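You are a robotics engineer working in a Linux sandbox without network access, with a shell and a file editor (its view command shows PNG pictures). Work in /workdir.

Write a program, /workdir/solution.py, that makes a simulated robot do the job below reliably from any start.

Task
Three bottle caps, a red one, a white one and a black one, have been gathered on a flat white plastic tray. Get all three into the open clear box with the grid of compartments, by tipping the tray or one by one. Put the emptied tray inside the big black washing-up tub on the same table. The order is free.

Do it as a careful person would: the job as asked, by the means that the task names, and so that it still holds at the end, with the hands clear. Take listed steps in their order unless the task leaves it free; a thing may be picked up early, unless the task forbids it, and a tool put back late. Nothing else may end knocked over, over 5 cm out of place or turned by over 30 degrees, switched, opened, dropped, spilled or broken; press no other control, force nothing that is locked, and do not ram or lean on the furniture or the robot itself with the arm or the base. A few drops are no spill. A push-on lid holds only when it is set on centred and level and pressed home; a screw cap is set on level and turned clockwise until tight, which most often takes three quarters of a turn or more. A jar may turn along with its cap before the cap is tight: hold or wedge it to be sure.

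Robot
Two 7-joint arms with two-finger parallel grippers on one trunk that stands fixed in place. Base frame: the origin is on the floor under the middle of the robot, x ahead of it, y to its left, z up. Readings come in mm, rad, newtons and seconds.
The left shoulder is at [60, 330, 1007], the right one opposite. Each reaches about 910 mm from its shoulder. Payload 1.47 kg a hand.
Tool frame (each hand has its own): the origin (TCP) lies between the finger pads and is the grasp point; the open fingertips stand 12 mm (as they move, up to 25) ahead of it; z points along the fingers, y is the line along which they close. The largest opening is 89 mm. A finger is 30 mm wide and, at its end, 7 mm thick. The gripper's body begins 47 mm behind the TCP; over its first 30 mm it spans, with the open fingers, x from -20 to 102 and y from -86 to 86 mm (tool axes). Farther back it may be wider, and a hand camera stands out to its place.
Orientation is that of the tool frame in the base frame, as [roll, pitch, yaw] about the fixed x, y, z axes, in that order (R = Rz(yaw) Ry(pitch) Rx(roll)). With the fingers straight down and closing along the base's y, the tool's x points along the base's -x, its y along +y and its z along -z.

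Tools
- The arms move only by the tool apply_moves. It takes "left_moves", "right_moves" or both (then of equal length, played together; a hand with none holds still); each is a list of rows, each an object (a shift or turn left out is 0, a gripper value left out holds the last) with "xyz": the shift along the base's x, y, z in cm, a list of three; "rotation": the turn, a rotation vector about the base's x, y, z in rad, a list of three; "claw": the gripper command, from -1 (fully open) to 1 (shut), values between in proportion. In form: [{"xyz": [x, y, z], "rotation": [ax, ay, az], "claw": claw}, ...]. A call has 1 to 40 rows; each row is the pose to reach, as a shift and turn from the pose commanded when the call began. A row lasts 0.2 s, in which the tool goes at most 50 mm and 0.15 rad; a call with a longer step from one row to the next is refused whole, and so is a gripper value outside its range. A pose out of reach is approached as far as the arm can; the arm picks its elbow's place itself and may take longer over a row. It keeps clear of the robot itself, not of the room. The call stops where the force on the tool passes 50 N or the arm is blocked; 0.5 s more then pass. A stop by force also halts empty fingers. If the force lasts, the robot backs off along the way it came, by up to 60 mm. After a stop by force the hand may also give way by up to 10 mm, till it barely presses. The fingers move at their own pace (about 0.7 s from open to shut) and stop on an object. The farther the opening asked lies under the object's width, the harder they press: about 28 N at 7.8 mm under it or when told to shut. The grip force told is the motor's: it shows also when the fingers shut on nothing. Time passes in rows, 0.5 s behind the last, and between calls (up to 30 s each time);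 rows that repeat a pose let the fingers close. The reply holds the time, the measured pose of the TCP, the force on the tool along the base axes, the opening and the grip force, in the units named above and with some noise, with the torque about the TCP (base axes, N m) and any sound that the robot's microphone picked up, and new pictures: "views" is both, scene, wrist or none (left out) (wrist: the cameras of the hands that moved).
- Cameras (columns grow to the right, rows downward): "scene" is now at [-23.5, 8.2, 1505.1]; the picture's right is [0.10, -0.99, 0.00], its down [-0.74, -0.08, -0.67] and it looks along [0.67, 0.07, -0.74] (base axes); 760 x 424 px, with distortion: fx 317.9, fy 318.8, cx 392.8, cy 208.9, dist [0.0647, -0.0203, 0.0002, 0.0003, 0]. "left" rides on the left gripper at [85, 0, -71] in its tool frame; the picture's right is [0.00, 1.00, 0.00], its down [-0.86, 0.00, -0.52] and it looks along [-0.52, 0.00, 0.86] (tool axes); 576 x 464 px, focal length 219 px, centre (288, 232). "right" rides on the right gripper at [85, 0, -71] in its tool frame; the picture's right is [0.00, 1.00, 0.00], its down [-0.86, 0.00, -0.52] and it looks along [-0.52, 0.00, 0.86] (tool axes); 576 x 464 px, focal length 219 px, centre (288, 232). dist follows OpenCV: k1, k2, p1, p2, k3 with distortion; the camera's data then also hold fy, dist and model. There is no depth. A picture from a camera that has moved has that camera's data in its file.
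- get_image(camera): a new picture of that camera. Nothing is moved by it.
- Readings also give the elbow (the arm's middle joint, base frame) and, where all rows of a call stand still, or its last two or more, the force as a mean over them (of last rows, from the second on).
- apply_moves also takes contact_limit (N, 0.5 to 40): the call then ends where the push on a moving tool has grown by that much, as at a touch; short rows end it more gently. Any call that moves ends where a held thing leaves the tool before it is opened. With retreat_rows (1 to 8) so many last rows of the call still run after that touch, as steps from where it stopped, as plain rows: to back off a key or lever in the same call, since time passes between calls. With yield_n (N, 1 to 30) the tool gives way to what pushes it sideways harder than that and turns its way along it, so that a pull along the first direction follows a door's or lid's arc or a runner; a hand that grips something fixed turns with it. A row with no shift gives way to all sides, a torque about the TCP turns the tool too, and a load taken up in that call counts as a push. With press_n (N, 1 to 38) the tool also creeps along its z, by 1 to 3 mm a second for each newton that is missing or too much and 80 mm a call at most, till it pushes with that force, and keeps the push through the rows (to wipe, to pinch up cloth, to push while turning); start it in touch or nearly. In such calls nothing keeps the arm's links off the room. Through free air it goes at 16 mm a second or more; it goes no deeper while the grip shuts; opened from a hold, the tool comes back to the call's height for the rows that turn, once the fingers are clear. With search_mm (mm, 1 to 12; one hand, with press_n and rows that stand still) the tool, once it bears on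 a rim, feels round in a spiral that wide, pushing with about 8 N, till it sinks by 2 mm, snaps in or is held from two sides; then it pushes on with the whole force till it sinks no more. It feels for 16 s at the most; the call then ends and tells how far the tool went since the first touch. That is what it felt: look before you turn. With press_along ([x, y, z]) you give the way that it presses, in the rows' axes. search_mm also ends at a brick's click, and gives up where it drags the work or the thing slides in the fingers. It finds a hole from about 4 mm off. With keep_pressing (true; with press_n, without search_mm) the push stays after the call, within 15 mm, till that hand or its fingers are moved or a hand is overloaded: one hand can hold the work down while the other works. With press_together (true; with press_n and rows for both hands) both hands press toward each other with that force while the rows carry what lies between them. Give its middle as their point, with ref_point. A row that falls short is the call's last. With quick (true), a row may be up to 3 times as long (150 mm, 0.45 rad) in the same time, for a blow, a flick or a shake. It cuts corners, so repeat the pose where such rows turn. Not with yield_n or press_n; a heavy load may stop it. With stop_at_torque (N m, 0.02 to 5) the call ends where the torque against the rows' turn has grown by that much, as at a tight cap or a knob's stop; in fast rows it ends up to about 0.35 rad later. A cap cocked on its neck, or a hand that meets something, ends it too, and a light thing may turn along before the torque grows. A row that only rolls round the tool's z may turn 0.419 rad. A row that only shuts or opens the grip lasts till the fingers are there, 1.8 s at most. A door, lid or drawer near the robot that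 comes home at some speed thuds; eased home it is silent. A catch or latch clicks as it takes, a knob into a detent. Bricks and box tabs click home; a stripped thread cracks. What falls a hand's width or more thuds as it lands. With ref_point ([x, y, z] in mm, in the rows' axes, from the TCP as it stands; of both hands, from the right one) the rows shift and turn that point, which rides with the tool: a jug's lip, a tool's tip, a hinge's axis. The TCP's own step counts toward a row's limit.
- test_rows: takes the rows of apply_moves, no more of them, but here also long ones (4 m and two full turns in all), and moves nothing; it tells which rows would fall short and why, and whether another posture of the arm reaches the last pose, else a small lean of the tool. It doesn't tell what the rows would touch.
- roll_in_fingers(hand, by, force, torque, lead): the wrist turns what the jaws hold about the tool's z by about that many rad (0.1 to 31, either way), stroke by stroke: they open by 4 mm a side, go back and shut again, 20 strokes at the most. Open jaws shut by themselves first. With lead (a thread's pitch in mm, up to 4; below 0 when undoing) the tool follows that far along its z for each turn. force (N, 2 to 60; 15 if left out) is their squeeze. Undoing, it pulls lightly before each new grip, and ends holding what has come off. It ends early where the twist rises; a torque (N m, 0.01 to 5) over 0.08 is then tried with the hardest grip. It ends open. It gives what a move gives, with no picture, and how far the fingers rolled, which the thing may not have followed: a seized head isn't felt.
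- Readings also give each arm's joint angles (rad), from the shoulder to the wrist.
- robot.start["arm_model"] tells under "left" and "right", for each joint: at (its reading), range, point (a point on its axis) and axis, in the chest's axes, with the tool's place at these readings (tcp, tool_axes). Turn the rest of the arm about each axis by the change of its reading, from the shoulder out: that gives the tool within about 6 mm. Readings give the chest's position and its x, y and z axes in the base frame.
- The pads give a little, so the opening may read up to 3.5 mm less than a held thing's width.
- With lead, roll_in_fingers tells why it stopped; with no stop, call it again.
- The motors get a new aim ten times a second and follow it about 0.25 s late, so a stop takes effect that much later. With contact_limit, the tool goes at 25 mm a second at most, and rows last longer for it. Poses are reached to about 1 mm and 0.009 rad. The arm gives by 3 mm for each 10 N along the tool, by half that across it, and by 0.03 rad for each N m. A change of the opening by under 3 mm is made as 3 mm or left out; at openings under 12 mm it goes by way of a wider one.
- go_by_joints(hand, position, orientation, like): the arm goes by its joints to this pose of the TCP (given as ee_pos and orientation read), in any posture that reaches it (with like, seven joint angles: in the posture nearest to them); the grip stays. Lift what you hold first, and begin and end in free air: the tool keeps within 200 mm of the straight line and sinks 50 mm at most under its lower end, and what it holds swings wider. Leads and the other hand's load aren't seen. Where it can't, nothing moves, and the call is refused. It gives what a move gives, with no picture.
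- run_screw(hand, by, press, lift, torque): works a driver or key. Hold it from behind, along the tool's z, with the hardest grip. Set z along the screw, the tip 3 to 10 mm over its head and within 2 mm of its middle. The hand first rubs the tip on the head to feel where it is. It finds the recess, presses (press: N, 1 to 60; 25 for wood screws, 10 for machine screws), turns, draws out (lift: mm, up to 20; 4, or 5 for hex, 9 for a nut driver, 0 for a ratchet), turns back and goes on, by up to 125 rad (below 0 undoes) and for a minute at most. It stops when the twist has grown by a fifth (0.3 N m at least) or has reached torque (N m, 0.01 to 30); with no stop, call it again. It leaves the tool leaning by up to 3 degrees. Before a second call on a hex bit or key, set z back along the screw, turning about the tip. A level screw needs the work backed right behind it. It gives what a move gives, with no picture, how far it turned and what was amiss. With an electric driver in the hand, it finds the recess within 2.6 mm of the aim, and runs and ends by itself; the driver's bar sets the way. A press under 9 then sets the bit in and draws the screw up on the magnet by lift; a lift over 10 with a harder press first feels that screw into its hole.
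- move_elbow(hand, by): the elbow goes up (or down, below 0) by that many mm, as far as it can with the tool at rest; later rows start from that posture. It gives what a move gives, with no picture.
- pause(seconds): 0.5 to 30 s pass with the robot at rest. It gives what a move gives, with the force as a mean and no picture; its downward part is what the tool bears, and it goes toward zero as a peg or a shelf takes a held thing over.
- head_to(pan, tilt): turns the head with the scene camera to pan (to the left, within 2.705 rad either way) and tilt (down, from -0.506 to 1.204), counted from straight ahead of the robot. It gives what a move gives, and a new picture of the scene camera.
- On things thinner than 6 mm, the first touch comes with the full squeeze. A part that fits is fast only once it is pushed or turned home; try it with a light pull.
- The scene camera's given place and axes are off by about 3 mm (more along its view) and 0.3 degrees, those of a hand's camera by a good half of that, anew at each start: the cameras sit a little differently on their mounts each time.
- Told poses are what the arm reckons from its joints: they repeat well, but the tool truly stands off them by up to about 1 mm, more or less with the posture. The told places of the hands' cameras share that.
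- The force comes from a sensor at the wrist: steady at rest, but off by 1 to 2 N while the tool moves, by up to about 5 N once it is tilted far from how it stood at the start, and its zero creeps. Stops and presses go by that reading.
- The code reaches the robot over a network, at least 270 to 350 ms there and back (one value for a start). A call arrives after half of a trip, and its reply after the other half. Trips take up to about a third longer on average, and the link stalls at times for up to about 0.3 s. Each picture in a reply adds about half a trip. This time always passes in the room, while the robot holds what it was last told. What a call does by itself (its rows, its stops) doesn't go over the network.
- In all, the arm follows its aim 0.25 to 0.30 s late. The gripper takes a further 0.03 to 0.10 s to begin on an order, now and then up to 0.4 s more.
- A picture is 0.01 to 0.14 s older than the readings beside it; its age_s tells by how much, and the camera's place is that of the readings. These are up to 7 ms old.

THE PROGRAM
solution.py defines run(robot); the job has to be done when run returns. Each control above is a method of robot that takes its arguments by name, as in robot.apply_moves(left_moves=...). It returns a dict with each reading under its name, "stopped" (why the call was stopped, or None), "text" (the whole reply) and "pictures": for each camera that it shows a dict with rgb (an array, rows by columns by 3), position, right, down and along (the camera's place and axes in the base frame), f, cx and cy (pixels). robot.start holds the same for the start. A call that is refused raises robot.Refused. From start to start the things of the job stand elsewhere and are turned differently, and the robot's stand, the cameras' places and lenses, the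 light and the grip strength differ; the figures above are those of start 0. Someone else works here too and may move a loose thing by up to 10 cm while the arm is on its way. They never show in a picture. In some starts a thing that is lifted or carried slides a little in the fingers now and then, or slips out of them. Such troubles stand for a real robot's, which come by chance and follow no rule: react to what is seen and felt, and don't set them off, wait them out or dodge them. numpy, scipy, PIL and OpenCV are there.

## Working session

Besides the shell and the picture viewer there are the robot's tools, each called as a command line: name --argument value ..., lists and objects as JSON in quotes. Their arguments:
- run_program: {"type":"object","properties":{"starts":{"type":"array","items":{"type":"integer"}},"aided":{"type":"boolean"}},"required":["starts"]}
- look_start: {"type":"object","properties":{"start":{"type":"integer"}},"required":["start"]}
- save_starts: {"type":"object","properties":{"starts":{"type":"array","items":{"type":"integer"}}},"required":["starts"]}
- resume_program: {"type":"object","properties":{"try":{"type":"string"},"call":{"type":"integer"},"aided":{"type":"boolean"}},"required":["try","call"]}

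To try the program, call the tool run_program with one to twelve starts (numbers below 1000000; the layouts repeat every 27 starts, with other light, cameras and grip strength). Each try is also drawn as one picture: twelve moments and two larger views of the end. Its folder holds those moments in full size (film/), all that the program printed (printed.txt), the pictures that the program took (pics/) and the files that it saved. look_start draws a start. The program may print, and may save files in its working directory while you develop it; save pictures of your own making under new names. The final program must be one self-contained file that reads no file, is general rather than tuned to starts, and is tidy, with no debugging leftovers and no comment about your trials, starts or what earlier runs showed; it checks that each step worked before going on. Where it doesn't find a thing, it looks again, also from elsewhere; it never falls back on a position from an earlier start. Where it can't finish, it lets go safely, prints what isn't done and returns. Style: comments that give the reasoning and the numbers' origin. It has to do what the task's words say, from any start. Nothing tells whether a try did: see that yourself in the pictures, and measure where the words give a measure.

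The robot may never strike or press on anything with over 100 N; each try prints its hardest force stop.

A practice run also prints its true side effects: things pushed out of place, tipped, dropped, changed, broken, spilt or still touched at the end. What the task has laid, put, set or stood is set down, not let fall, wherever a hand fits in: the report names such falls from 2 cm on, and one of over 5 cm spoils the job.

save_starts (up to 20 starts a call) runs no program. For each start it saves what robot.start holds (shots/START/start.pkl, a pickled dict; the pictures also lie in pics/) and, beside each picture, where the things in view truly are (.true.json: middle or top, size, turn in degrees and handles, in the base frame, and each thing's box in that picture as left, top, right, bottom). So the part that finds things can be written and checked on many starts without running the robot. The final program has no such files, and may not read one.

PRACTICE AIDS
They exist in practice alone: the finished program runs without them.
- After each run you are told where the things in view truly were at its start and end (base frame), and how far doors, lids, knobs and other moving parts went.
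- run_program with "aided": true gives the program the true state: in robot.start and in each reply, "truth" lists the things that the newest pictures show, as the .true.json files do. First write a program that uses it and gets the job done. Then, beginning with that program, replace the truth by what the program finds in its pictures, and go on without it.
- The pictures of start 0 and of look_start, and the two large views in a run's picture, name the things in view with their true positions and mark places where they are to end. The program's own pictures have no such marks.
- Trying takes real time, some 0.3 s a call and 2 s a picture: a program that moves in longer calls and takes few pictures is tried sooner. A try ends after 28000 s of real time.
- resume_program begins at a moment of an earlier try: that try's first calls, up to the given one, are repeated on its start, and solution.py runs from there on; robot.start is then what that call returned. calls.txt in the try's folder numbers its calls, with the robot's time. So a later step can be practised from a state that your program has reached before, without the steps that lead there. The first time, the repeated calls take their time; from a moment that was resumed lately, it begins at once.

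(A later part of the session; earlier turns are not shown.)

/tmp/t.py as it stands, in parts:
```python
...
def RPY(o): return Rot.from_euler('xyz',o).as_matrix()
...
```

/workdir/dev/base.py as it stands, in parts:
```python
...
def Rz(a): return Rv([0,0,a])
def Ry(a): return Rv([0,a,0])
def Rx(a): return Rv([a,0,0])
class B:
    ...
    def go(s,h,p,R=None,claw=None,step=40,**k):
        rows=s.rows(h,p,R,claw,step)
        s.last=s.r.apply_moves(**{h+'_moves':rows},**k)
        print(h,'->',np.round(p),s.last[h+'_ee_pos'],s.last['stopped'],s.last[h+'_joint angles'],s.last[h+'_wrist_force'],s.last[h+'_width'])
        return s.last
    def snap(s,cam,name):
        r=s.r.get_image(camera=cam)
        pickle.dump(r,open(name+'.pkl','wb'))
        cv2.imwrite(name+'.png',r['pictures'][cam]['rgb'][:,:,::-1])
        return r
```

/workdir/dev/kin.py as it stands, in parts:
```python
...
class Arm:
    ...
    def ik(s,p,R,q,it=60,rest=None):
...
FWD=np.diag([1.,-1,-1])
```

```bash
cd /workdir; cat >> dev/kin.py <<'E'
REST=np.array([0,-.3,0,1.2,0,1.5,0])
def gj(b,h,p,R,q=None):
    a=Arm(b.r.start,h); q,ok=a.ik(np.array(p,float),R,REST if q is None else q,rest=REST if q is None else q)
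    b.last=b.r.go_by_joints(hand=h,position=[float(v) for v in p],orientation=[float(v) for v in Rot.from_matrix(R).as_euler('xyz')],like=[float(v) for v in q])
    print('gj',h,ok,q.round(2),b.last[h+'_joint angles'],b.last[h+'_ee_pos'],b.last['t'],b.last['stopped'])
E
cat dev/base.py dev/kin.py > solution.py; cat >> solution.py <<'E'
def run(robot):
    b=B(robot)
    gj(b,'left',[330,400,1200],FWD)
    gj(b,'right',[400,-160,1130],FWD)
    z=np.array([0,-.857,.515]);x=np.array([0,.515,.857]);R=np.c_[x,np.cross(z,x),z]
    gj(b,'left',[400,20,1160],R)
    for k,(yaw,claw) in enumerate([(0,-1),(np.pi/2,-1),(np.pi/2,-.1),(np.pi/2,.75)]):
        b.go('right',[400,-160,1130],Rz(yaw)@FWD,claw=claw)
        b.go('right',[400,-160,1130],Rz(yaw)@FWD,claw=claw)
        r=b.snap('left',f'h{k}'); pickle.dump(b.last,open(f'h{k}s.pkl','wb'))
    gj(b,'right',[300,-480,1200],FWD)
    gj(b,'left',[400,337,1150],FWD)
    b.go('left',[640,337,1100],FWD,claw=1)
    b.snap('left','tub0')
    b.go('left',[658,337,940],FWD,claw=1)
    b.snap('left','tub1')
    b.go('left',[658,337,890],FWD,contact_limit=2)
    z0=b.last['left_ee_pos'][2]
    for dz in (6,25,60,100):
        # near wall, tool leaning toward it
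        R=Ry(.3)@FWD
        b.go('left',[630,337,z0+dz+3],R)
        b.go('left',[510,337,z0+dz+3],R,contact_limit=1.5)
        print('near',dz,b.last['left_ee_pos'],b.last['text'][:200])
        b.go('left',[630,337,z0+dz+3],R)
    for dz in (6,25,60,100):
        R=Rx(-.35)@FWD
        b.go('left',[630,300,z0+dz+3],R)
        b.go('left',[630,150,z0+dz+3],R,contact_limit=1.5)
        print('right',dz,b.last['left_ee_pos'])
        b.go('left',[630,300,z0+dz+3],R)
    b.go('left',[630,330,1100],FWD)
E
```

```text
(no output)
```

run_program --starts '[0]'

```text
start 0: the program crashed; ended at 8 s after 3 calls; force stops 0; side effects: none; picture: runs/004_start0/film.png
truly, at the start (base frame, mm): bottle lid middle [547.0, -302.0, 902.0], turned 88.0 degrees; screw box middle [740.0, -40.0, 899.0], turned 6.0 degrees; small lid middle [659.0, -204.0, 900.0], turned 162.0 degrees; bottle cap middle [650.0, -270.0, 902.0], turned -90.0 degrees; box lid middle [610.0, -270.0, 886.0], turned -90.0 degrees; wash tub top [658.0, 337.0, 884.0], turned -91.0 degrees; screw box latch middle [731.0, 51.0, 1085.0], turned to 62.0 degrees (shut 0.0, open 100.0); screw box lid middle [731.0, 50.0, 991.0], turned to 96.0 degrees (shut 0.0, open 100.0)
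truly, at the end (base frame, mm): bottle lid middle [547.0, -302.0, 902.0], turned 88.0 degrees; screw box middle [740.0, -40.0, 899.0], turned 6.0 degrees; small lid middle [659.0, -204.0, 900.0], turned 162.0 degrees; bottle cap middle [650.0, -270.0, 902.0], turned -90.0 degrees; box lid middle [610.0, -270.0, 886.0], turned -90.0 degrees; wash tub top [658.0, 337.0, 884.0], turned -91.0 degrees; screw box latch middle [731.0, 51.0, 1085.0], turned to 62.0 degrees (shut 0.0, open 100.0); screw box lid middle [731.0, 50.0, 991.0], turned to 96.0 degrees (shut 0.0, open 100.0); washing-up tub middle [658.0, 337.0, 947.0], turned -91.0 degrees
truly, parts that move: screw box latch turns from 0 (shut) to 100 (open) degrees: 62 at the start, 62 to 62 on the way, 62 at the end; screw box lid turns from 0 (shut) to 100 (open) degrees: 96 at the start, 96 to 96 on the way, 96 at the end
gj left True [-0.04 -0.56 -0.12  1.86 -0.07  1.83 -0.16] [-0.059, -0.557, -0.112, 1.862, -0.063, 1.833, -0.166] [329.7, 399.8, 1199.8] 3.5 None
gj right True [ 0.13 -0.32  0.26  1.89  0.08  1.57  0.38] [0.15, -0.318, 0.248, 1.883, 0.08, 1.569, 0.389] [399.9, -159.8, 1130.1] 7.7 None
Traceback (most recent call last):
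  File "solution.py", line 71, in run
    gj(b,'left',[400,20,1160],R)
    ~~^^^^^^^^^^^^^^^^^^^^^^^^^^
  File "solution.py", line 64, in gj
    b.last=b.r.go_by_joints(hand=h,position=[float(v) for v in p],orientation=[float(v) for v in Rot.from_matrix(R).as_euler('xyz')],like=[float(v) for v in q])
           ~~~~~~~~~~~~~~~~^^^^^^^^^^^^^^^^^^^^^^^^^^^^^^^^^^^^^^^^^^^^^^^^^^^^^^^^^^^^^^^^^^^^^^^^^^^^^^^^^^^^^^^^^^^^^^^^^^^^^^^^^^^^^^^^^^^^^^^^^^^^^^^^^^^^^
Refused: it found no way there; nothing moved
```

```bash
cd /workdir; sed -i 's/z=np.array(\[0,-.857,.515\]);x=np.array(\[0,.515,.857\])/z=np.array([0,-.857,-.515]);x=np.array([0,.515,-.857])/; s/gj(b,.left.,\[400,20,1160\],R)/gj(b,"left",[400,0,1230],R)/' solution.py; grep -n "515\|1230" solution.py
```

```text
70:    z=np.array([0,-.857,-.515]);x=np.array([0,.515,-.857]);R=np.c_[x,np.cross(z,x),z]
71:    gj(b,"left",[400,0,1230],R)
```

run_program --starts '[0]' --aided true

```text
start 0: the program ran to its end; ended at 106 s after 47 calls; force stops 0; side effects: none; picture: runs/005_start0/film.png
truly, at the start (base frame, mm): bottle lid middle [547.0, -302.0, 902.0], turned 88.0 degrees; screw box middle [740.0, -40.0, 899.0], turned 6.0 degrees; small lid middle [659.0, -204.0, 900.0], turned 162.0 degrees; bottle cap middle [650.0, -270.0, 902.0], turned -90.0 degrees; box lid middle [610.0, -270.0, 886.0], turned -90.0 degrees; wash tub top [658.0, 337.0, 884.0], turned -91.0 degrees; screw box latch middle [731.0, 51.0, 1085.0], turned to 62.0 degrees (shut 0.0, open 100.0); screw box lid middle [731.0, 50.0, 991.0], turned to 96.0 degrees (shut 0.0, open 100.0)
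truly, at the end (base frame, mm): bottle lid middle [547.0, -302.0, 902.0], turned 88.0 degrees; screw box middle [740.0, -40.0, 899.0], turned 6.0 degrees; small lid middle [659.0, -204.0, 900.0], turned 162.0 degrees; bottle cap middle [650.0, -270.0, 902.0], turned -90.0 degrees; box lid middle [610.0, -270.0, 886.0], turned -90.0 degrees; wash tub top [636.0, 308.0, 884.0], turned -91.0 degrees; washing-up tub middle [636.0, 308.0, 948.0], turned -91.0 degrees; screw box latch middle [731.0, 51.0, 1085.0], turned to 62.0 degrees (shut 0.0, open 100.0); screw box lid middle [731.0, 50.0, 991.0], turned to 96.0 degrees (shut 0.0, open 100.0); small jar middle [649.0, 613.0, 936.0], turned -80.0 degrees; glass bottle middle [740.0, 594.0, 957.0], turned -72.0 degrees; jar spatula middle [623.0, 587.0, 898.0], turned -66.0 degrees; big jar middle [785.0, 652.0, 959.0], turned -89.0 degrees; glass jar middle [605.0, 684.0, 928.0], turned -77.0 degrees; dish rack middle [691.0, 704.0, 921.0], turned -90.0 degrees
truly, parts that move: screw box latch turns from 0 (shut) to 100 (open) degrees: 62 at the start, 62 to 62 on the way, 62 at the end; screw box lid turns from 0 (shut) to 100 (open) degrees: 96 at the start, 96 to 96 on the way, 96 at the end
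eft_
left -> [ 630.  337. 1012.] [629.7, 336.6, 1012.1] None [0.002, 0.686, -0.021, 0.906, 0.005, 1.85, -0.014] [-0.5, 0.0, 0.4] 0.0
left -> [630. 300. 918.] [629.9, 300.2, 918.4] None [-0.134, 0.398, 0.07, 1.688, 0.365, 1.114, -0.241] [-0.4, 0.1, 0.4] 0.0
left -> [630. 150. 918.] [629.7, 210.2, 917.8] stopped in row 3 (left hand): the force on the tool changed by as much as was asked; the commanded pose now lies on the row's line, as far along as the tool got [-0.014, 0.391, 0.12, 1.712, 0.358, 1.03, -0.091] [-0.3, 0.1, -0.1] 0.0
right 6 [629.7, 210.2, 917.8]
left -> [630. 300. 918.] [630.4, 299.4, 917.3] None [-0.131, 0.4, 0.07, 1.688, 0.361, 1.108, -0.234] [-0.2, 0.0, 0.0] 0.0
left -> [630. 300. 937.] [629.6, 300.2, 936.3] None [-0.133, 0.379, 0.068, 1.662, 0.354, 1.154, -0.22] [-0.1, 0.0, 0.2] 0.0
left -> [630. 150. 937.] [630.7, 200.6, 937.3] stopped in row 3 (left hand): the force on the tool changed by as much as was asked; the commanded pose now lies on the row's line, as far along as the tool got [-0.003, 0.384, 0.124, 1.667, 0.344, 1.08, -0.047] [-0.2, 0.2, 0.1] 0.0
right 25 [630.7, 200.6, 937.3]
left -> [630. 300. 937.] [629.7, 301.1, 936.8] None [-0.136, 0.372, 0.07, 1.672, 0.358, 1.143, -0.227] [-0.3, 0.3, 0.0] 0.0
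left -> [630. 300. 972.] [629.6, 300.1, 970.9] None [-0.136, 0.356, 0.068, 1.595, 0.344, 1.241, -0.192] [-0.2, 0.0, 0.0] 0.0
left -> [630. 150. 972.] [629.9, 178.8, 972.0] stopped in row 4 (left hand): the force on the tool changed by as much as was asked; the commanded pose now lies on the row's line, as far along as the tool got [0.021, 0.365, 0.138, 1.6, 0.328, 1.15, 0.012] [-0.6, 0.0, 0.0] 0.0
right 60 [629.9, 178.8, 972.0]
left -> [630. 300. 972.] [630.0, 300.5, 972.2] None [-0.138, 0.351, 0.068, 1.6, 0.346, 1.234, -0.192] [-0.1, 0.1, 0.0] 0.0
left -> [ 630.  300. 1012.] [630.5, 299.9, 1010.6] None [-0.14, 0.337, 0.068, 1.513, 0.337, 1.332, -0.159] [-0.3, 0.0, 0.0] 0.0
left -> [ 630.  150. 1012.] [629.1, 166.4, 1011.7] stopped in row 4 (left hand): the force on the tool changed by as much as was asked; the commanded pose now lies on the row's line, as far along as the tool got [0.035, 0.349, 0.147, 1.513, 0.312, 1.239, 0.068] [-0.4, -0.1, 0.2] 0.0
right 100 [629.1, 166.4, 1011.7]
left -> [ 630.  300. 1012.] [630.5, 299.4, 1013.4] None [-0.14, 0.339, 0.068, 1.503, 0.337, 1.34, -0.162] [0.0, 0.1, 0.3] 0.0
left -> [ 630  330 1100] [629.8, 330.6, 1099.4] None [-0.021, 0.356, 0.026, 1.199, -0.005, 1.581, 0.012] [0.0, 0.3, -0.5] 0.0
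```

```bash
cd /workdir; grep -E "^(near|right [0-9]|left -> \[658 337 890)" runs/005_start0/printed.txt | cut -c1-80; cat dev/base.py > /tmp/t.py; cat >> /tmp/t.py <<'E'
def proj(c,P):
    d=P-c['position']; z=d@c['along']
    return np.stack([c['cx']+c['f']*(d@c['right'])/z,c['cy']+c['f']*(d@c['down'])/z],-1)
out=[]
for k in range(4):
    r=pickle.load(open(f'runs/005_start0/h{k}.pkl','rb'));s=pickle.load(open(f'runs/005_start0/h{k}s.pkl','rb'))
    c=r['pictures']['left'];p=np.array(s['right_ee_pos']);R=RPY(s['right_orientation'])
    print(s['right_width'],c['position'])
    ax=R[:,0] if k==0 else R[:,1]
    S=2.2
    u=np.arange(-110,120,1/S);v=np.arange(-330,45,1/S)
    U,V=np.meshgrid(u,v)
    P=p+U[...,None]*ax+V[...,None]*R[:,2]
    m=proj(c,P).astype(np.float32)
    im=cv2.remap(c['rgb'][:,:,::-1].copy(),m[...,0],m[...,1],cv2.INTER_CUBIC)
    im=(255*(im/255.)**.6).astype(np.uint8)
    for a in range(-100,120,20):
        for b in range(-320,45,20):
            cv2.circle(im,(int((a+110)*S),int((b+330)*S)),1 if (a%100 or b%100) else 3,(0,0,255),-1)
    for b in range(-300,45,50): cv2.putText(im,str(b),(0,int((b+330)*S)),0,.45,(0,255,255),1)
    out.append(im)
cv2.imwrite('pics/v.png',np.hstack(out))
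E
python3 /tmp/t.py
```

```text
left -> [658 337 890] [657.8, 336.9, 908.8] stopped in row 2 (left hand): the fo
near 6 [561.1, 337.2, 918.4] t: 43.5
near 25 [549.4, 336.9, 937.1] t: 50.4
near 60 [541.4, 337.2, 973.0] t: 57.7
near 100 [532.6, 337.5, 1010.9] t: 65.5
right 6 [629.7, 210.2, 917.8]
right 25 [630.7, 200.6, 937.3]
right 60 [629.9, 178.8, 972.0]
right 100 [629.1, 166.4, 1011.7]
88.8 [ 400.3  103.9 1193.8]
88.8 [ 400.3  103.9 1193.8]
48.8 [ 400.3  103.9 1193.8]
10.8 [ 400.3  103.9 1193.8]
```

View /workdir/pics/v.png

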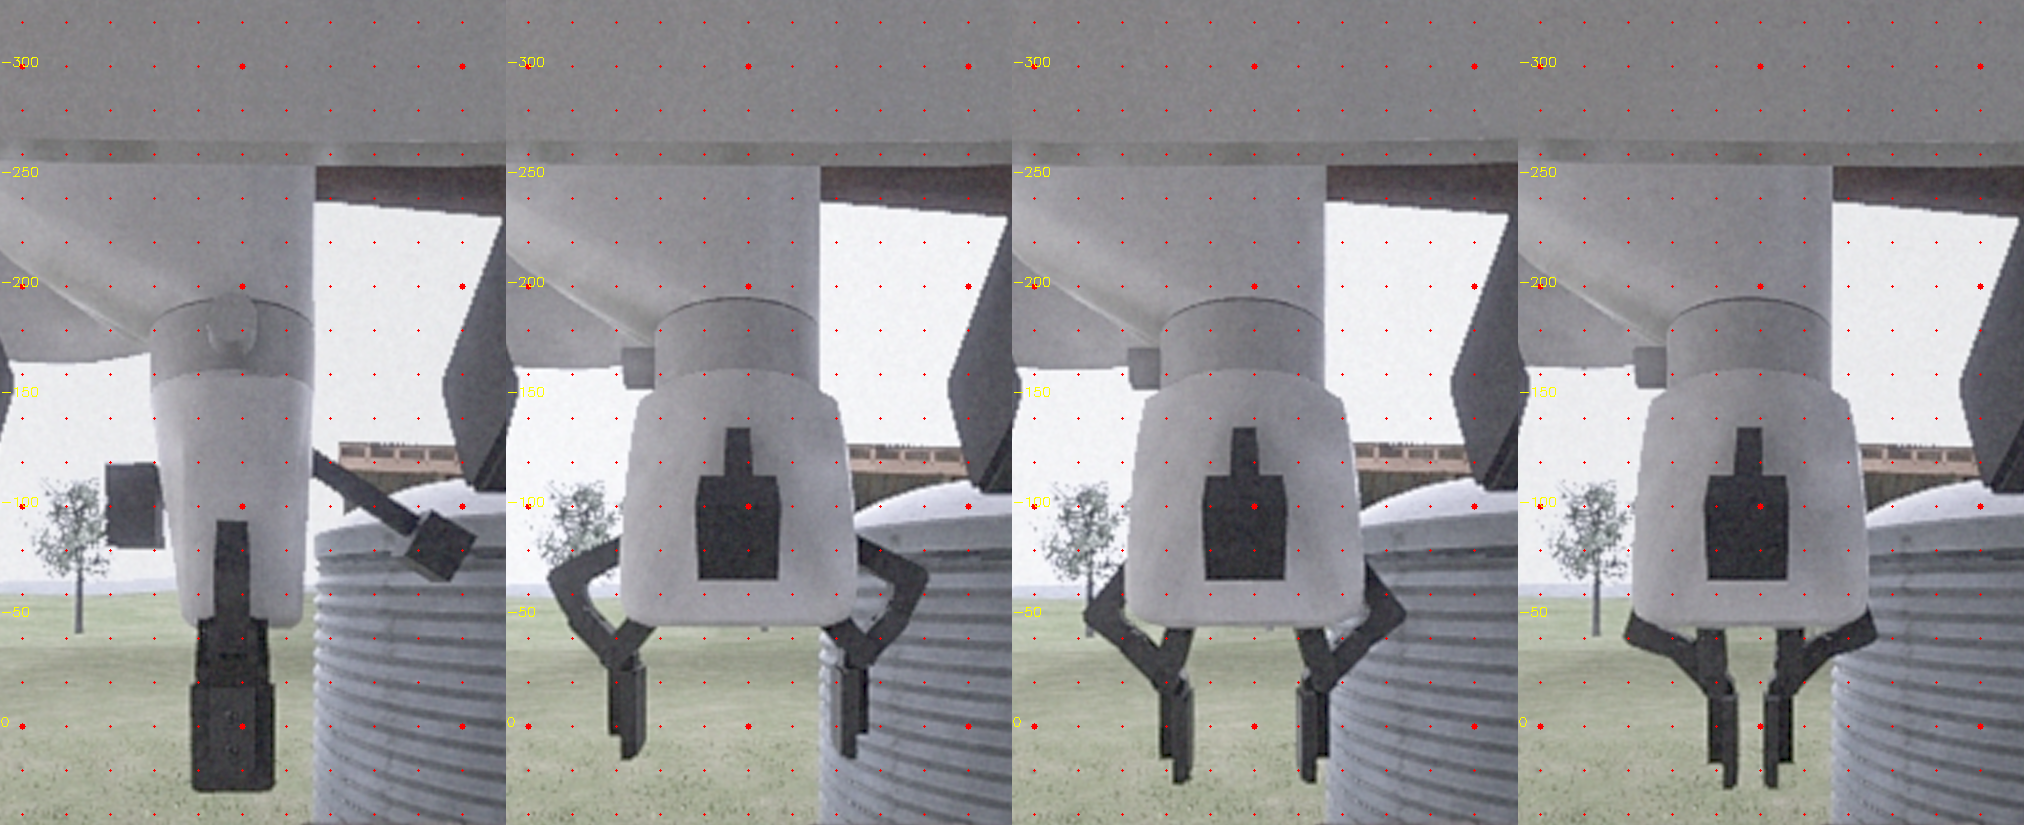

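```bash
cd /workdir; ls runs/005_start0/film; python3 -c "
import cv2,numpy as np,glob
f=sorted(glob.glob('runs/005_start0/film/*.png'))
I=[cv2.imread(x) for x in f]; print(I[0].shape)
a=np.hstack([cv2.resize(I[k],(760,424)) for k in (1,2)])
b=np.hstack([cv2.resize(cv2.imread('runs/005_start0/'+n),(527,424)) for n in ('h0.png','tub0.png','tub1.png')])[:,:1520]
cv2.imwrite('pics/v.png',np.vstack([a,b]))"
```

```text
00_0s.png
01_8s.png
02_18s.png
03_24s.png
04_30s.png
05_44s.png
06_50s.png
07_66s.png
08_74s.png
09_82s.png
10_102s.png
11_106s.png
(400, 640, 3)
```

View /workdir/pics/v.png

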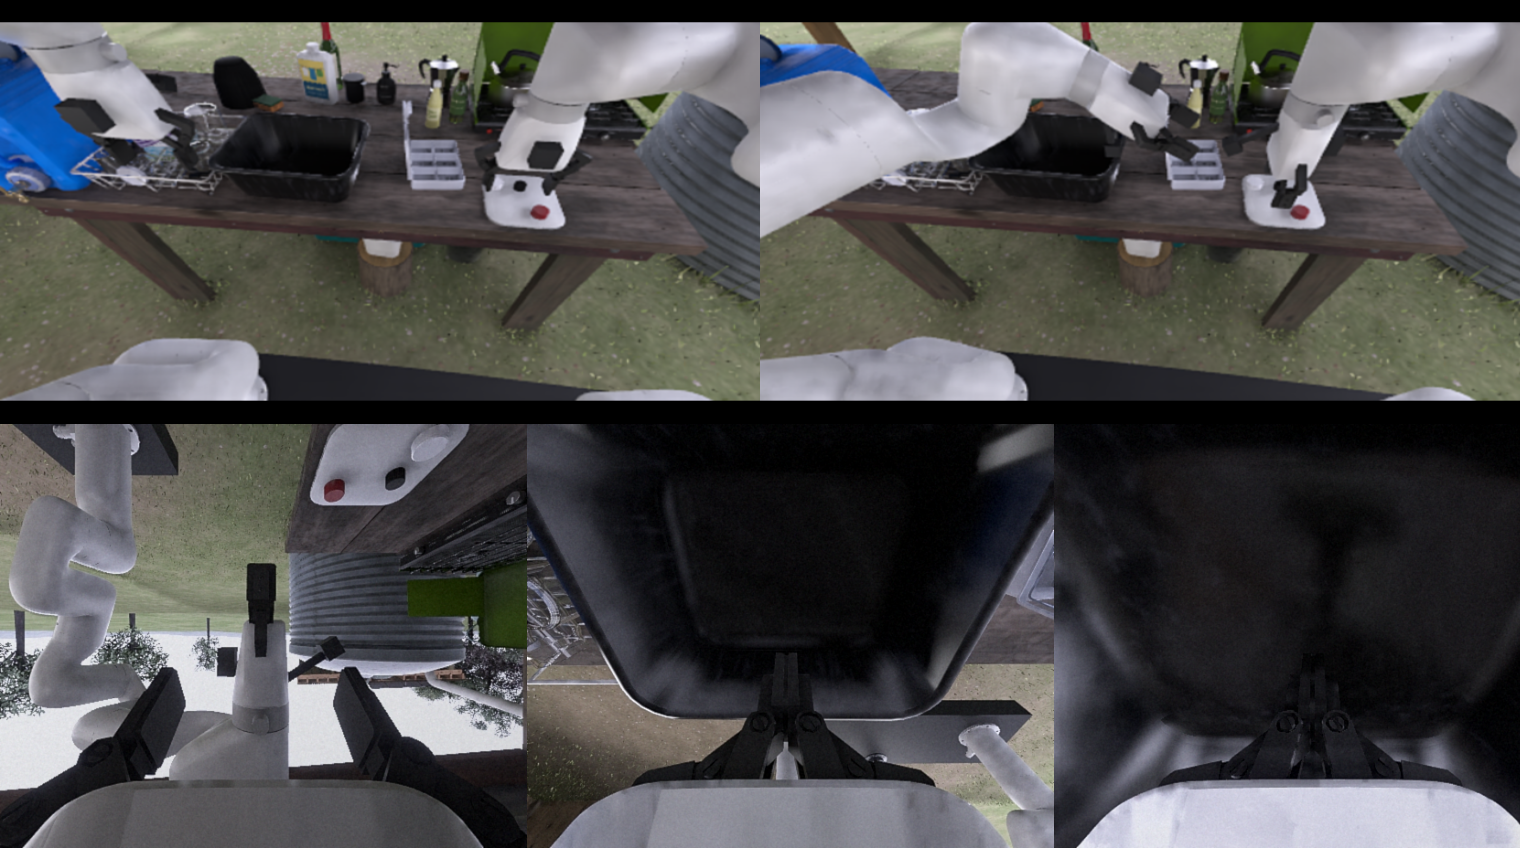

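```bash
cd /workdir; cat > dev/viz.py <<'E'
import numpy as np,cv2,pickle
def proj(c,P):
    d=np.asarray(P,float)-c['position']; z=d@c['along']
    x=(d@c['right'])/z;y=(d@c['down'])/z
    if 'dist' in c:
        k1,k2,p1,p2,k3=c['dist'];r=x*x+y*y;g=1+k1*r+k2*r*r+k3*r**3
        x,y=x*g+2*p1*x*y+p2*(r+2*x*x),y*g+p1*(r+2*y*y)+2*p2*x*y
    return np.stack([c['cx']+c['f']*x,c['cy']+c.get('fy',c['f'])*y],-1)
def top(c,ctr,z,hx,hy,S,yaw=0,grid=50,gam=.7):
    a=np.arange(hx,-hx,-1/S);b=np.arange(hy,-hy,-1/S)
    A,Bm=np.meshgrid(a,b,indexing='ij')
    co,si=np.cos(yaw),np.sin(yaw)
    P=np.stack([ctr[0]+co*A-si*Bm,ctr[1]+si*A+co*Bm,np.full_like(A,z)],-1)
    m=proj(c,P).astype(np.float32)
    im=cv2.remap(c['rgb'][:,:,::-1].copy(),m[...,0],m[...,1],cv2.INTER_CUBIC)
    im=(255*(im/255.)**gam).astype(np.uint8)
    if grid:
      for x in range(-int(hx//grid)*grid,int(hx),grid):
        for y in range(-int(hy//grid)*grid,int(hy),grid):
            cv2.circle(im,(int((hy-y)*S),int((hx-x)*S)),3 if x==y==0 else 1,(0,0,255),-1)
    return im
def load(f,cam): return pickle.load(open(f,'rb'))['pictures'][cam]
E
python3 - <<'E'
import sys; sys.path.insert(0,'dev')
from viz import *
d='runs/003_start0/'
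a=top(load(d+'a_scene.pkl','scene'),(750,0),880,350,750,1.0)
b=top(load(d+'a_tray2.pkl','right'),(610,-270),892,160,110,2,grid=10)
c=top(load(d+'a_box2.pkl','right'),(740,-40),918,160,110,2,yaw=np.radians(6),grid=10)
e=top(load(d+'a_tub.pkl','left'),(658,337),1015,213.3,206.6,1.5,yaw=np.radians(-1),grid=20)
row=np.hstack([b,c,cv2.resize(e,(620,640))])
cv2.imwrite('pics/v.png',np.vstack([a,row]))
E
```

```text
(no output)
```

View /workdir/pics/v.png

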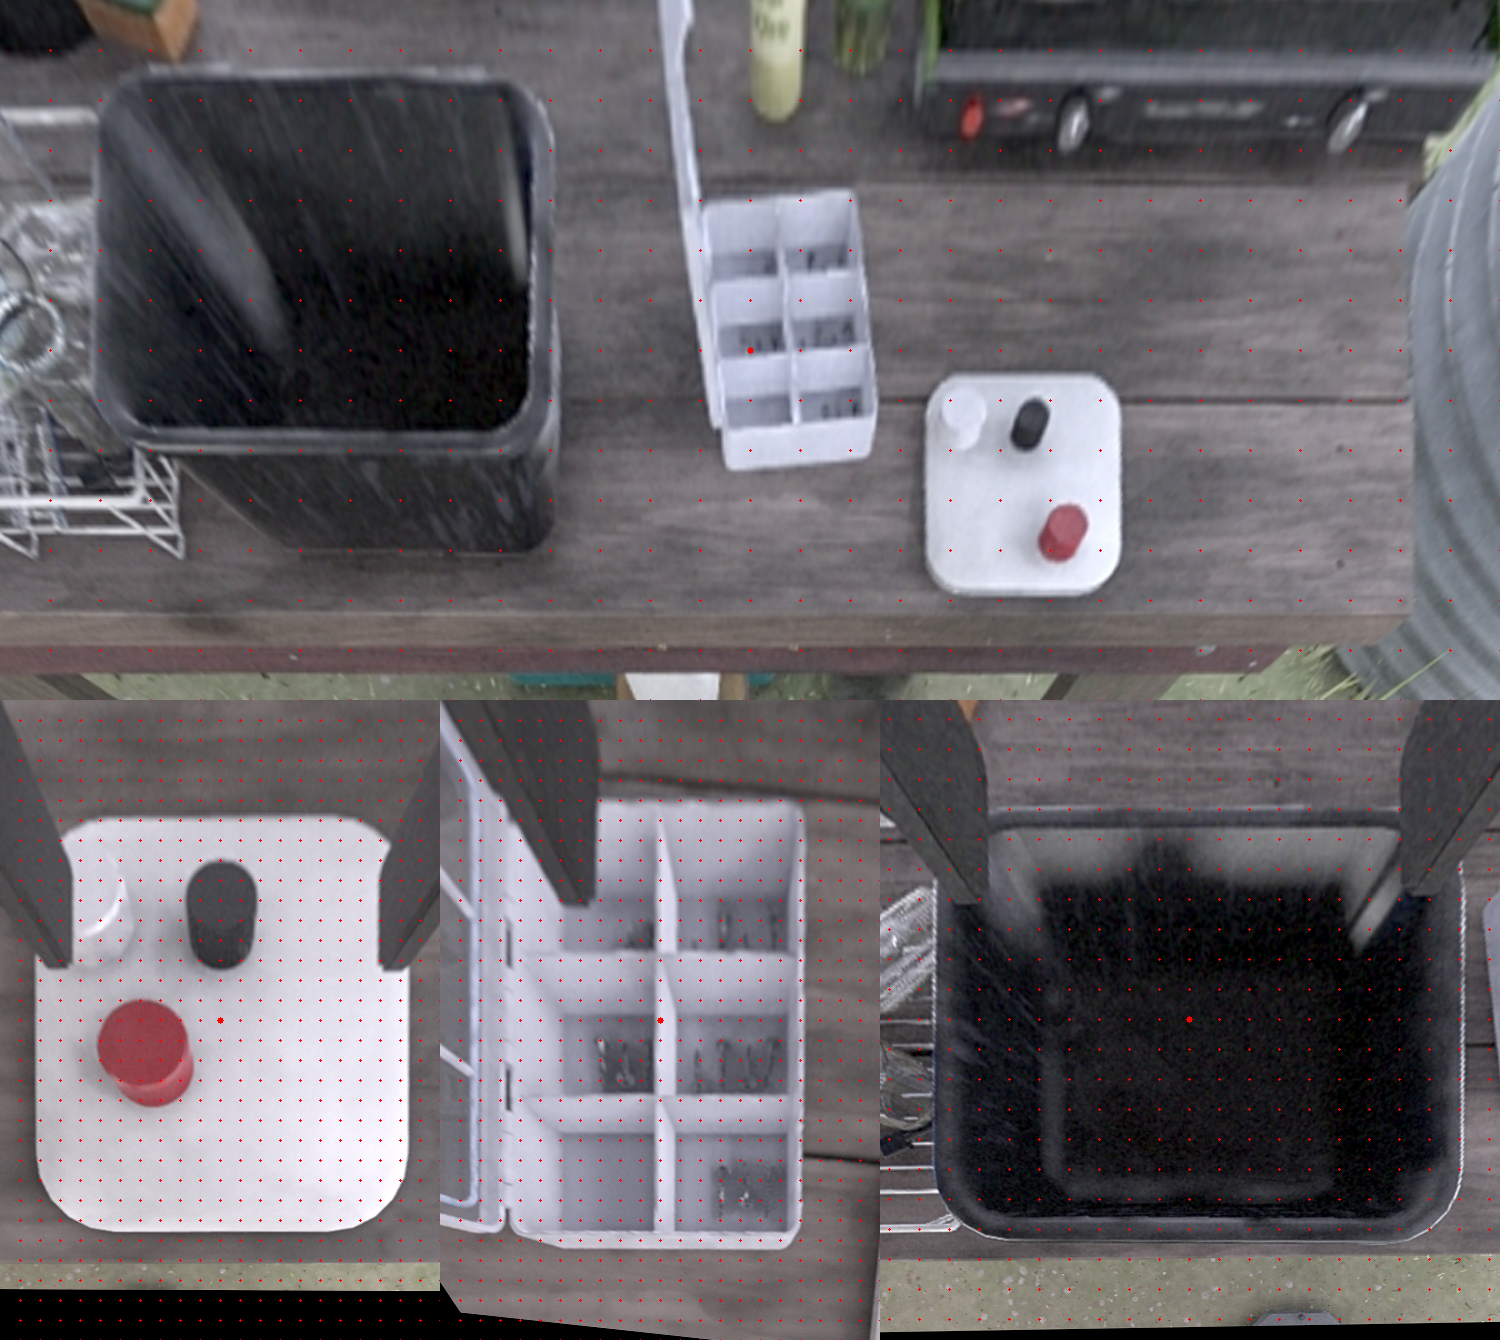

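```bash
cd /workdir; mkdir -p src; cat > src/10_geometry.py <<'E'
from dataclasses import dataclass, replace

import cv2
import numpy as np
from scipy.spatial.transform import Rotation

# ----------------------------------------------------------------------------
# The things, by their measured sizes. Lengths are in mm, angles in rad.
# ----------------------------------------------------------------------------
TRAY_HALF = np.array([102.0, 92.0])     # 204 x 184
TRAY_CORNER, TRAY_THICK = 43.0, 12.0
BOX_HALF = np.array([107.5, 73.5])      # its lid is hinged on the +y side
BOX_CORNER, BOX_HIGH = 8.0, 38.0
CELLS = [np.array([u, v]) for v in (-36.0, 36.0) for u in (-70.5, 0.0, 70.5)]
LID_LEAN, LID_LONG, LID_THICK = np.radians(6), 149.0, 14.0
TUB_HALF = np.array([148.5, 180.0])     # outside of the rim
TUB_FOOT = np.array([107.0, 137.0])     # the flat part of its floor
TUB_CORNER, TUB_HIGH, TUB_FLOOR = 50.0, 135.0, 4.0
CAPS = {"white": (46.0, 16.0), "red": (42.0, 20.0), "black": (32.0, 20.0)}  # across, high
FREE_STRIP = 455.0      # the stove and the bottles begin this far behind the table's edge

# ----------------------------------------------------------------------------
# The robot, from its description and its arm model.
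# ----------------------------------------------------------------------------
SHOULDER = {"left": np.array([60.0, 330.0, 1007.0]), "right": np.array([60.0, -330.0, 1007.0])}
UPPER_ARM, FOREARM = 297.7, 351.2
FOREARM_KINK = 0.2225                   # between the elbow-wrist line and the axis of joint 5
WRIST_BACK, WRIST_ASIDE = 247.0, 76.0   # joint 6 from the TCP: back along the tool, then across
STRETCH = 634.0                         # shoulder to joint 6; 15 mm short of a straight arm
ROLL_LIMIT = 2.8                        # joint 7 ends at 3.05
OPEN = 89.0
UP = np.array([0.0, 0.0, 1.0])
FINGERS_DOWN = np.diag([1.0, -1.0, -1.0])   # camera on the far side: joint 7 in mid-range


def turn(vector):
    return Rotation.from_rotvec(vector).as_matrix()


def about_z(angle):
    return turn(UP * angle)


def unit(v):
    return v / np.maximum(np.linalg.norm(v, axis=-1, keepdims=True), 1e-9)


def wrap(angle, period=2 * np.pi):
    return (angle + period / 2) % period - period / 2


def hand_down(yaw, tilt=0.0):
    """Fingers down, camera toward `yaw`, fingertips tilted that way; the pads stay upright."""
    return about_z(yaw) @ turn([0.0, -tilt, 0.0]) @ FINGERS_DOWN


def tip_ahead(width):
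    """How far the fingertips stand ahead of the TCP: they swing forward as they close."""
    return float(np.interp(width, [0, 12, 32, 49, 70, 89], [25, 25, 24, 22, 18, 12]))


@dataclass(frozen=True)
class Place:
    """Where a thing stands: the middle of its foot and its turn about the vertical."""
    x: float
    y: float
    z: float
    yaw: float = 0.0

    @property
    def origin(self):
        return np.array([self.x, self.y, self.z])

    @property
    def axes(self):
        return about_z(self.yaw)

    def to_base(self, local):
        return self.origin + np.asarray(local, float) @ self.axes.T

    def to_local(self, points):
        return (np.asarray(points, float) - self.origin) @ self.axes

    def apart(self, other):
        return float(np.hypot(self.x - other.x, self.y - other.y))


def outline(half, corner, count):
    """Points round a rectangle with rounded corners, evenly spaced, and their outward normals."""
    angle = (np.arange(240) + 0.5) * 2 * np.pi / 240
    normal = np.c_[np.cos(angle), np.sin(angle)]
    dense = np.sign(normal) * (half - corner) + corner * normal
    dense, angle = np.vstack([dense, dense[:1]]), np.r_[angle, angle[0] + 2 * np.pi]
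    run = np.r_[0, np.cumsum(np.linalg.norm(np.diff(dense, axis=0), axis=1))]
    at = (np.arange(count) + 0.5) * run[-1] / count
    x, y, a = (np.interp(at, run, v) for v in (dense[:, 0], dense[:, 1], angle))
    return np.c_[x, y, 0 * x], np.c_[np.cos(a), np.sin(a), 0 * a]


# ----------------------------------------------------------------------------
# Keeping clear. The robot avoids only itself, so the hand and forearm are
# modelled as balls (x, y, z, radius) and the room as blocks.
# ----------------------------------------------------------------------------
def finger_balls(width):
    tip = tip_ahead(width)
    balls = []
    for side in (-1, 1):
        balls += [(x, side * (width / 2 + 3.5), tip - 3.5, 3.5) for x in (-12, 0, 12)]
        balls += [(x, side * (width / 2 + 6), tip - back, 6)
                  for x in (-9.5, 9.5) for back in (16, 28, 40)]
    return np.array(balls)


def body_balls(width):
    """The hand behind its fingers, as outlined in side views from the other hand's camera."""
    tip = tip_ahead(width)
    balls = [(90, 0, -83, 22), (62, 0, -106, 12),           # camera and its stalk
             (-42, 0, -92, 20), (-42, 0, -108, 20),         # cable block opposite to it
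             (0, -45, -163, 10)]                            # plug on the flange
    balls += [(0, 0, z, 41) for z in (-140, -170, -200)]
    balls += [(2, y, z, 30) for y in (-23, 0, 23) for z in (-77, -100, -125)]
    for side in (-1, 1):
        root = np.array([0, side * (width / 2 + 8), tip - 45])
        knee = np.array([0, side * (44 + 0.375 * width), -37 - 0.32 * width])
        balls += [(*(root + k * (knee - root)), 11) for k in (0, 0.33, 0.67, 1)]
        balls += [(x, side * 42, -58, 11) for x in (-12, 18)]
    return np.array(balls)


def hand_balls(width):
    return np.vstack([finger_balls(width), body_balls(width)])


def posture(hand, p, R):
    """Balls of the wrist and forearm for tool poses (n x 3, n x 3 x 3), with the elbow up,
    and whether the arm can take each pose. Joint 6 lies off the tool's axis, toward the
    forearm, so it and the elbow are found by turns."""
    shoulder, z = SHOULDER[hand], R[:, :, 2]
    flange = p - WRIST_BACK * z
    forearm = unit(flange - shoulder)
    for _ in range(4):
        bend = np.sum(forearm * z, axis=1, keepdims=True)
        aside = -unit(forearm - bend * z)
        wrist = flange + WRIST_ASIDE * aside
        span = np.linalg.norm(wrist - shoulder, axis=1, keepdims=True)
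        out = (wrist - shoulder) / span
        over = unit(UP - out * out[:, 2:])
        along = np.clip((span ** 2 + UPPER_ARM ** 2 - FOREARM ** 2) / (2 * span), 0, UPPER_ARM)
        elbow = shoulder + along * out + np.sqrt(UPPER_ARM ** 2 - along ** 2) * over
        line = unit(wrist - elbow)
        forearm = np.cos(FOREARM_KINK) * line + np.sin(FOREARM_KINK) * np.cross(
            np.cross(over, out), line)
    roll = np.arccos(np.clip(-np.sum(aside * R[:, :, 0], axis=1), -1, 1))
    able = (span[:, 0] < STRETCH) & (span[:, 0] > 260) & (roll < ROLL_LIMIT) & (bend[:, 0] < 0.95)
    hinge = np.cross(z, aside)
    centres = [flange + 12 * z, flange + 30 * z + 35 * aside, wrist + 40 * hinge, wrist - 40 * hinge]
    centres += [wrist + k * (elbow - wrist) for k in np.linspace(0, 1, 7)]
    return np.stack(centres, axis=1), able


def block(place, centre, half, lean=0.0):
    return place.to_base(centre), place.axes @ turn([-lean, 0.0, 0.0]), np.array(half, float)


def lid_blocks(box):
    """The open lid, and the latch that stands up from its free edge."""
    hinge = np.array([0, BOX_HALF[1] + 2, BOX_HIGH])
    slope = turn([-LID_LEAN, 0.0, 0.0])
    return [block(box, hinge + slope @ [0, LID_THICK / 2, LID_LONG / 2],
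                  [BOX_HALF[0] + 1, LID_THICK / 2 + 1, LID_LONG / 2 + 1], LID_LEAN),
            block(box, [0, 92, 205], [36, 11, 20])]


def upright_block(place, half, high):
    return block(place, [0, 0, high / 2], [*half, high / 2])


def clearance(hand, p, R, balls, blocks):
    """The least gap between the arm and the blocks at each pose; -1000 where it can't get."""
    links, able = posture(hand, p, R)
    centres = np.concatenate([p[:, None] + balls[:, :3] @ R.transpose(0, 2, 1), links], axis=1)
    radii = np.r_[balls[:, 3], np.full(links.shape[1], 50.0)]
    gap = np.full(len(p), 1000.0)
    for middle, axes, half in blocks:
        beyond = np.abs((centres - middle) @ axes) - half
        distance = np.linalg.norm(np.maximum(beyond, 0), axis=2) + np.minimum(beyond.max(axis=2), 0)
        gap = np.minimum(gap, (distance - radii).min(axis=1))
    return np.where(able, gap, -1000.0)


def between(a, b, share):
    """Poses on the straight way from pose a to pose b."""
    share = np.asarray(share, float)[:, None]
    swing = Rotation.from_matrix(b[1] @ a[1].T).as_rotvec()
    return a[0] + share * (b[0] - a[0]), turn(share * swing) @ a[1]


def way_length(a, b):
    """Shift or turn, whichever takes longer; a row allows 333 mm of shift for 1 rad of turn."""
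    angle = np.arccos(np.clip((np.sum(a[1] * b[1]) - 1) / 2, -1, 1))
    return max(np.linalg.norm(b[0] - a[0]), 333 * angle)


def routes(hand, start, goal, balls, blocks, margin):
    """Clear ways from start to goal as lists of poses, the shortest first: the straight one,
    then ways over one or two drawn stopovers. Near its ends a way may be as tight as they are."""
    ends = [clearance(hand, p[None], R[None], balls, blocks)[0] for p, R in (start, goal)]

    def clear(a, b):
        p, R = between(a, b, np.linspace(0, 1, int(way_length(a, b) / 15) + 2)[1:])
        need = np.full(len(p), float(margin))
        for gap, pose in zip(ends, (start, goal)):
            need = np.minimum(need, gap - 1.5 + 0.1 * np.linalg.norm(p - pose[0], axis=1))
        return np.all(clearance(hand, p, R, balls, blocks) >= need)

    if clear(start, goal):
        yield [goal]
    draw = np.random.default_rng(0)
    p, R = between(start, goal, draw.uniform(-0.1, 1.1, 1500))
    spread = draw.uniform(0.15, 1, (len(p), 1))
    p = p + spread * draw.uniform([-330, -220, -30], [120, 220, 280], p.shape)
    R = turn(spread * draw.normal(0, [0.12, 0.12, 0.7], p.shape)) @ R
    free = clearance(hand, p, R, balls, blocks) > margin
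    stops = sorted(zip(p[free], R[free]), key=lambda s: way_length(start, s) + way_length(s, goal))
    from_start, to_goal = [], []
    for stop in stops[:400]:
        first, last = clear(start, stop), clear(stop, goal)
        if first and last:
            yield [stop, goal]
        elif first:
            yield from ([stop, other, goal] for other in to_goal[:6] if clear(stop, other))
            from_start.append(stop)
        elif last:
            yield from ([other, stop, goal] for other in from_start[:6] if clear(other, stop))
            to_goal.append(stop)
E
cat > dev/layouts.py <<'E'
import json
def layout(s):
    T={}
    for c in ('scene','left','right'):
        for t in json.load(open(f'/workdir/shots/{s%27}/pics/000_{c}.true.json'))['things']: T.setdefault(t['name'],t)
    tr=T['box lid']['centre']; b=T['screw box']
    return dict(tray=Place(tr[0],tr[1],880,0),box=Place(*b['centre'][:2],880,np.radians(b['yaw'])),tub=Place(tr[0]+48,tr[1]+607,880,np.radians(-1)),
      caps={k:Place(*T[n]['centre'][:2],892) for k,n in (('red','bottle lid'),('white','small lid'),('black','bottle cap'))},edge=tr[0]-123)
E
cat src/10_geometry.py dev/layouts.py > /tmp/t.py; cat >> /tmp/t.py <<'E'
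import time
for s in range(27):
    L=layout(s);box=L['box']
    blocks=lid_blocks(box)+[upright_block(L['tub'],TUB_HALF,TUB_HIGH),block(Place(L['edge']+FREE_STRIP+200,0,880),[0,0,150],[200,900,200])]
    out=[]
    for ci,c in enumerate(CELLS):
        C=[(y,t) for y in np.radians(np.arange(0,360,7.5)) for t in np.radians(np.arange(-30,46,5))]
        R=np.array([hand_down(*a) for a in C]);w=50
        tip=box.to_base([*c,BOX_HIGH-8]);p=tip-R[:,:,2]*tip_ahead(w)
        g=np.minimum(clearance('right',p,R,body_balls(w),blocks+[upright_block(box,BOX_HALF,BOX_HIGH-8)]),clearance('right',p+[0,0,45],R,hand_balls(w),blocks))
        t=np.abs(np.degrees([a[1] for a in C]))
        ok=g>15
        if ok.any(): k=np.argmin(np.where(ok,t-np.minimum(g,30)*.01,1e3)); out.append('%2d(%2d)'%(t[k]+.01,g[k]))
        else: out.append('--(%2d)'%max(g.max(),-9))
    print(s,round(box.x),round(box.y),round(np.degrees(box.yaw)),' '.join(out),sep='\t')
E
python3 /tmp/t.py
```

```text
0	740	-40	6	 0(33) 15(32) 30(27) 15(19) 25(20) 40(17)
1	620	44	51	 0(34)  5(33) 20(31) 15(19) 15(15) 35(16)
2	655	-4	-89	 5(33)  0(33)  0(30) 15(19) 15(15) 15(19)
3	699	6	-90	15(32)  5(32)  0(31) 25(16) 20(24) 15(19)
4	652	37	120	20(19) --( 6) --(11) --(-3) --(-8) --(-3)
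5	542	19	26	 0(34)  0(34)  0(34) 15(19) 15(15) 15(19)
6	665	-10	-1	 0(34)  0(34) 15(32) 15(19) 15(15) 25(20)
7	787	-13	-149	45(20) 25(29) 10(33) --(-9) 40(17) 20(16)
8	684	-90	-6	 0(33)  0(33) 10(33) 15(19) 15(15) 20(18)
9	601	-27	35	 0(34)  0(34)  5(33) 15(19) 15(15) 15(19)
10	754	-130	-59	 5(33)  5(31) 10(33) 20(26) 20(24) 25(29)
11	674	-194	98	 0(31)  0(25)  5(27) 15(19) 15(15) 15(19)
12	745	-121	-123	20(30)  5(33)  0(34) 30(19) 20(24) 15(19)
13	779	-191	27	 5(33) 15(32) 30(17) 15(19) 40(17) --( 8)
14	677	-64	-155	15(32)  5(33)  0(33) 25(15) 15(15) 15(19)
15	763	-90	34	 5(33) 20(30) 35(24) 15(19) 40(18) --( 8)
16	615	-91	-9	 0(34)  0(34)  0(34) 15(19) 15(15) 15(19)
17	688	-167	-7	 0(33)  0(33) 10(33) 15(19) 15(15) 15(15)
18	710	-109	35	 0(34)  5(33) 20(26) 15(19) 15(15) 40(15)
19	719	-180	-166	15(32)  5(33)  0(34) 30(17) 15(15) 15(19)
20	623	-37	75	 0(34)  0(30) 10(18) 15(19) 15(15) 45(15)
21	772	31	-165	--(-9) 30(27) 15(32) --(-9) --(13) 30(15)
22	784	-144	155	--( 2) 20(22) 10(29) --(-8) --(11) --(14)
23	678	-33	-164	20(31)  5(33)  0(34) 35(16) 15(15) 15(19)
24	675	-53	177	20(19)  5(33)  0(34) 40(16) 20(18) 15(19)
25	775	-34	-102	25(29) 15(32) 10(30) 40(19) 30(25) 20(23)
26	740	-72	156	--(10) 20(26) 10(33) --(-7) --(12) 45(15)
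```

```bash
cd /workdir; cat dev/base.py dev/kin.py > solution.py; cat >> solution.py <<'E'
def look(b,cam,at,xhint):
    al=np.array(at,float)-cam; al/=np.linalg.norm(al)
    dn=-(np.array(xhint,float)-al*(al@xhint)); dn/=np.linalg.norm(dn)
    x=-.518*al-.855*dn; z=.855*al-.518*dn
    R=np.c_[x,np.cross(z,x),z]; R=Rot.from_matrix(R).as_matrix()
    return np.array(cam)-85*x+71*z,R
def run(robot):
    b=B(robot)
    gj(b,'left',[330,400,1200],FWD)
    gj(b,'right',[400,-160,1130],FWD)
    b.go('right',[700,-330,1010],Ry(-.26)@FWD)
    p,R=look(b,[480,20,1170],[480,-330,1170],[0,0,-1])
    gj(b,'left',p,R)
    r=b.snap('left','w0'); pickle.dump(b.last,open('w0s.pkl','wb'))
    p,R=look(b,[430,-60,1400],[500,-330,1220],[0,0,-1])
    try:
        gj(b,'left',p,R)
        r=b.snap('left','w1'); pickle.dump(b.last,open('w1s.pkl','wb'))
    except robot.Refused as e: print(e)
    b.last=robot.head_to(pan=-.6,tilt=.5)
    r=b.snap('scene','w2'); pickle.dump(b.last,open('w2s.pkl','wb'))
    gj(b,'left',[330,400,1200],FWD)
    gj(b,'right',[330,-330,1200],FWD)
    b.go('right',[480,-450,1000],FWD)
    b.go('left',[560,100,1150],Rz(-.45)@FWD)
    p,R=look(b,[620,-230,1230],[400,30,1300],[0,0,-1])
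    try:
        gj(b,'right',p,R)
        r=b.snap('right','w3'); pickle.dump(b.last,open('w3s.pkl','wb'))
    except robot.Refused as e: print(e)
E
```

```text
(no output)
```

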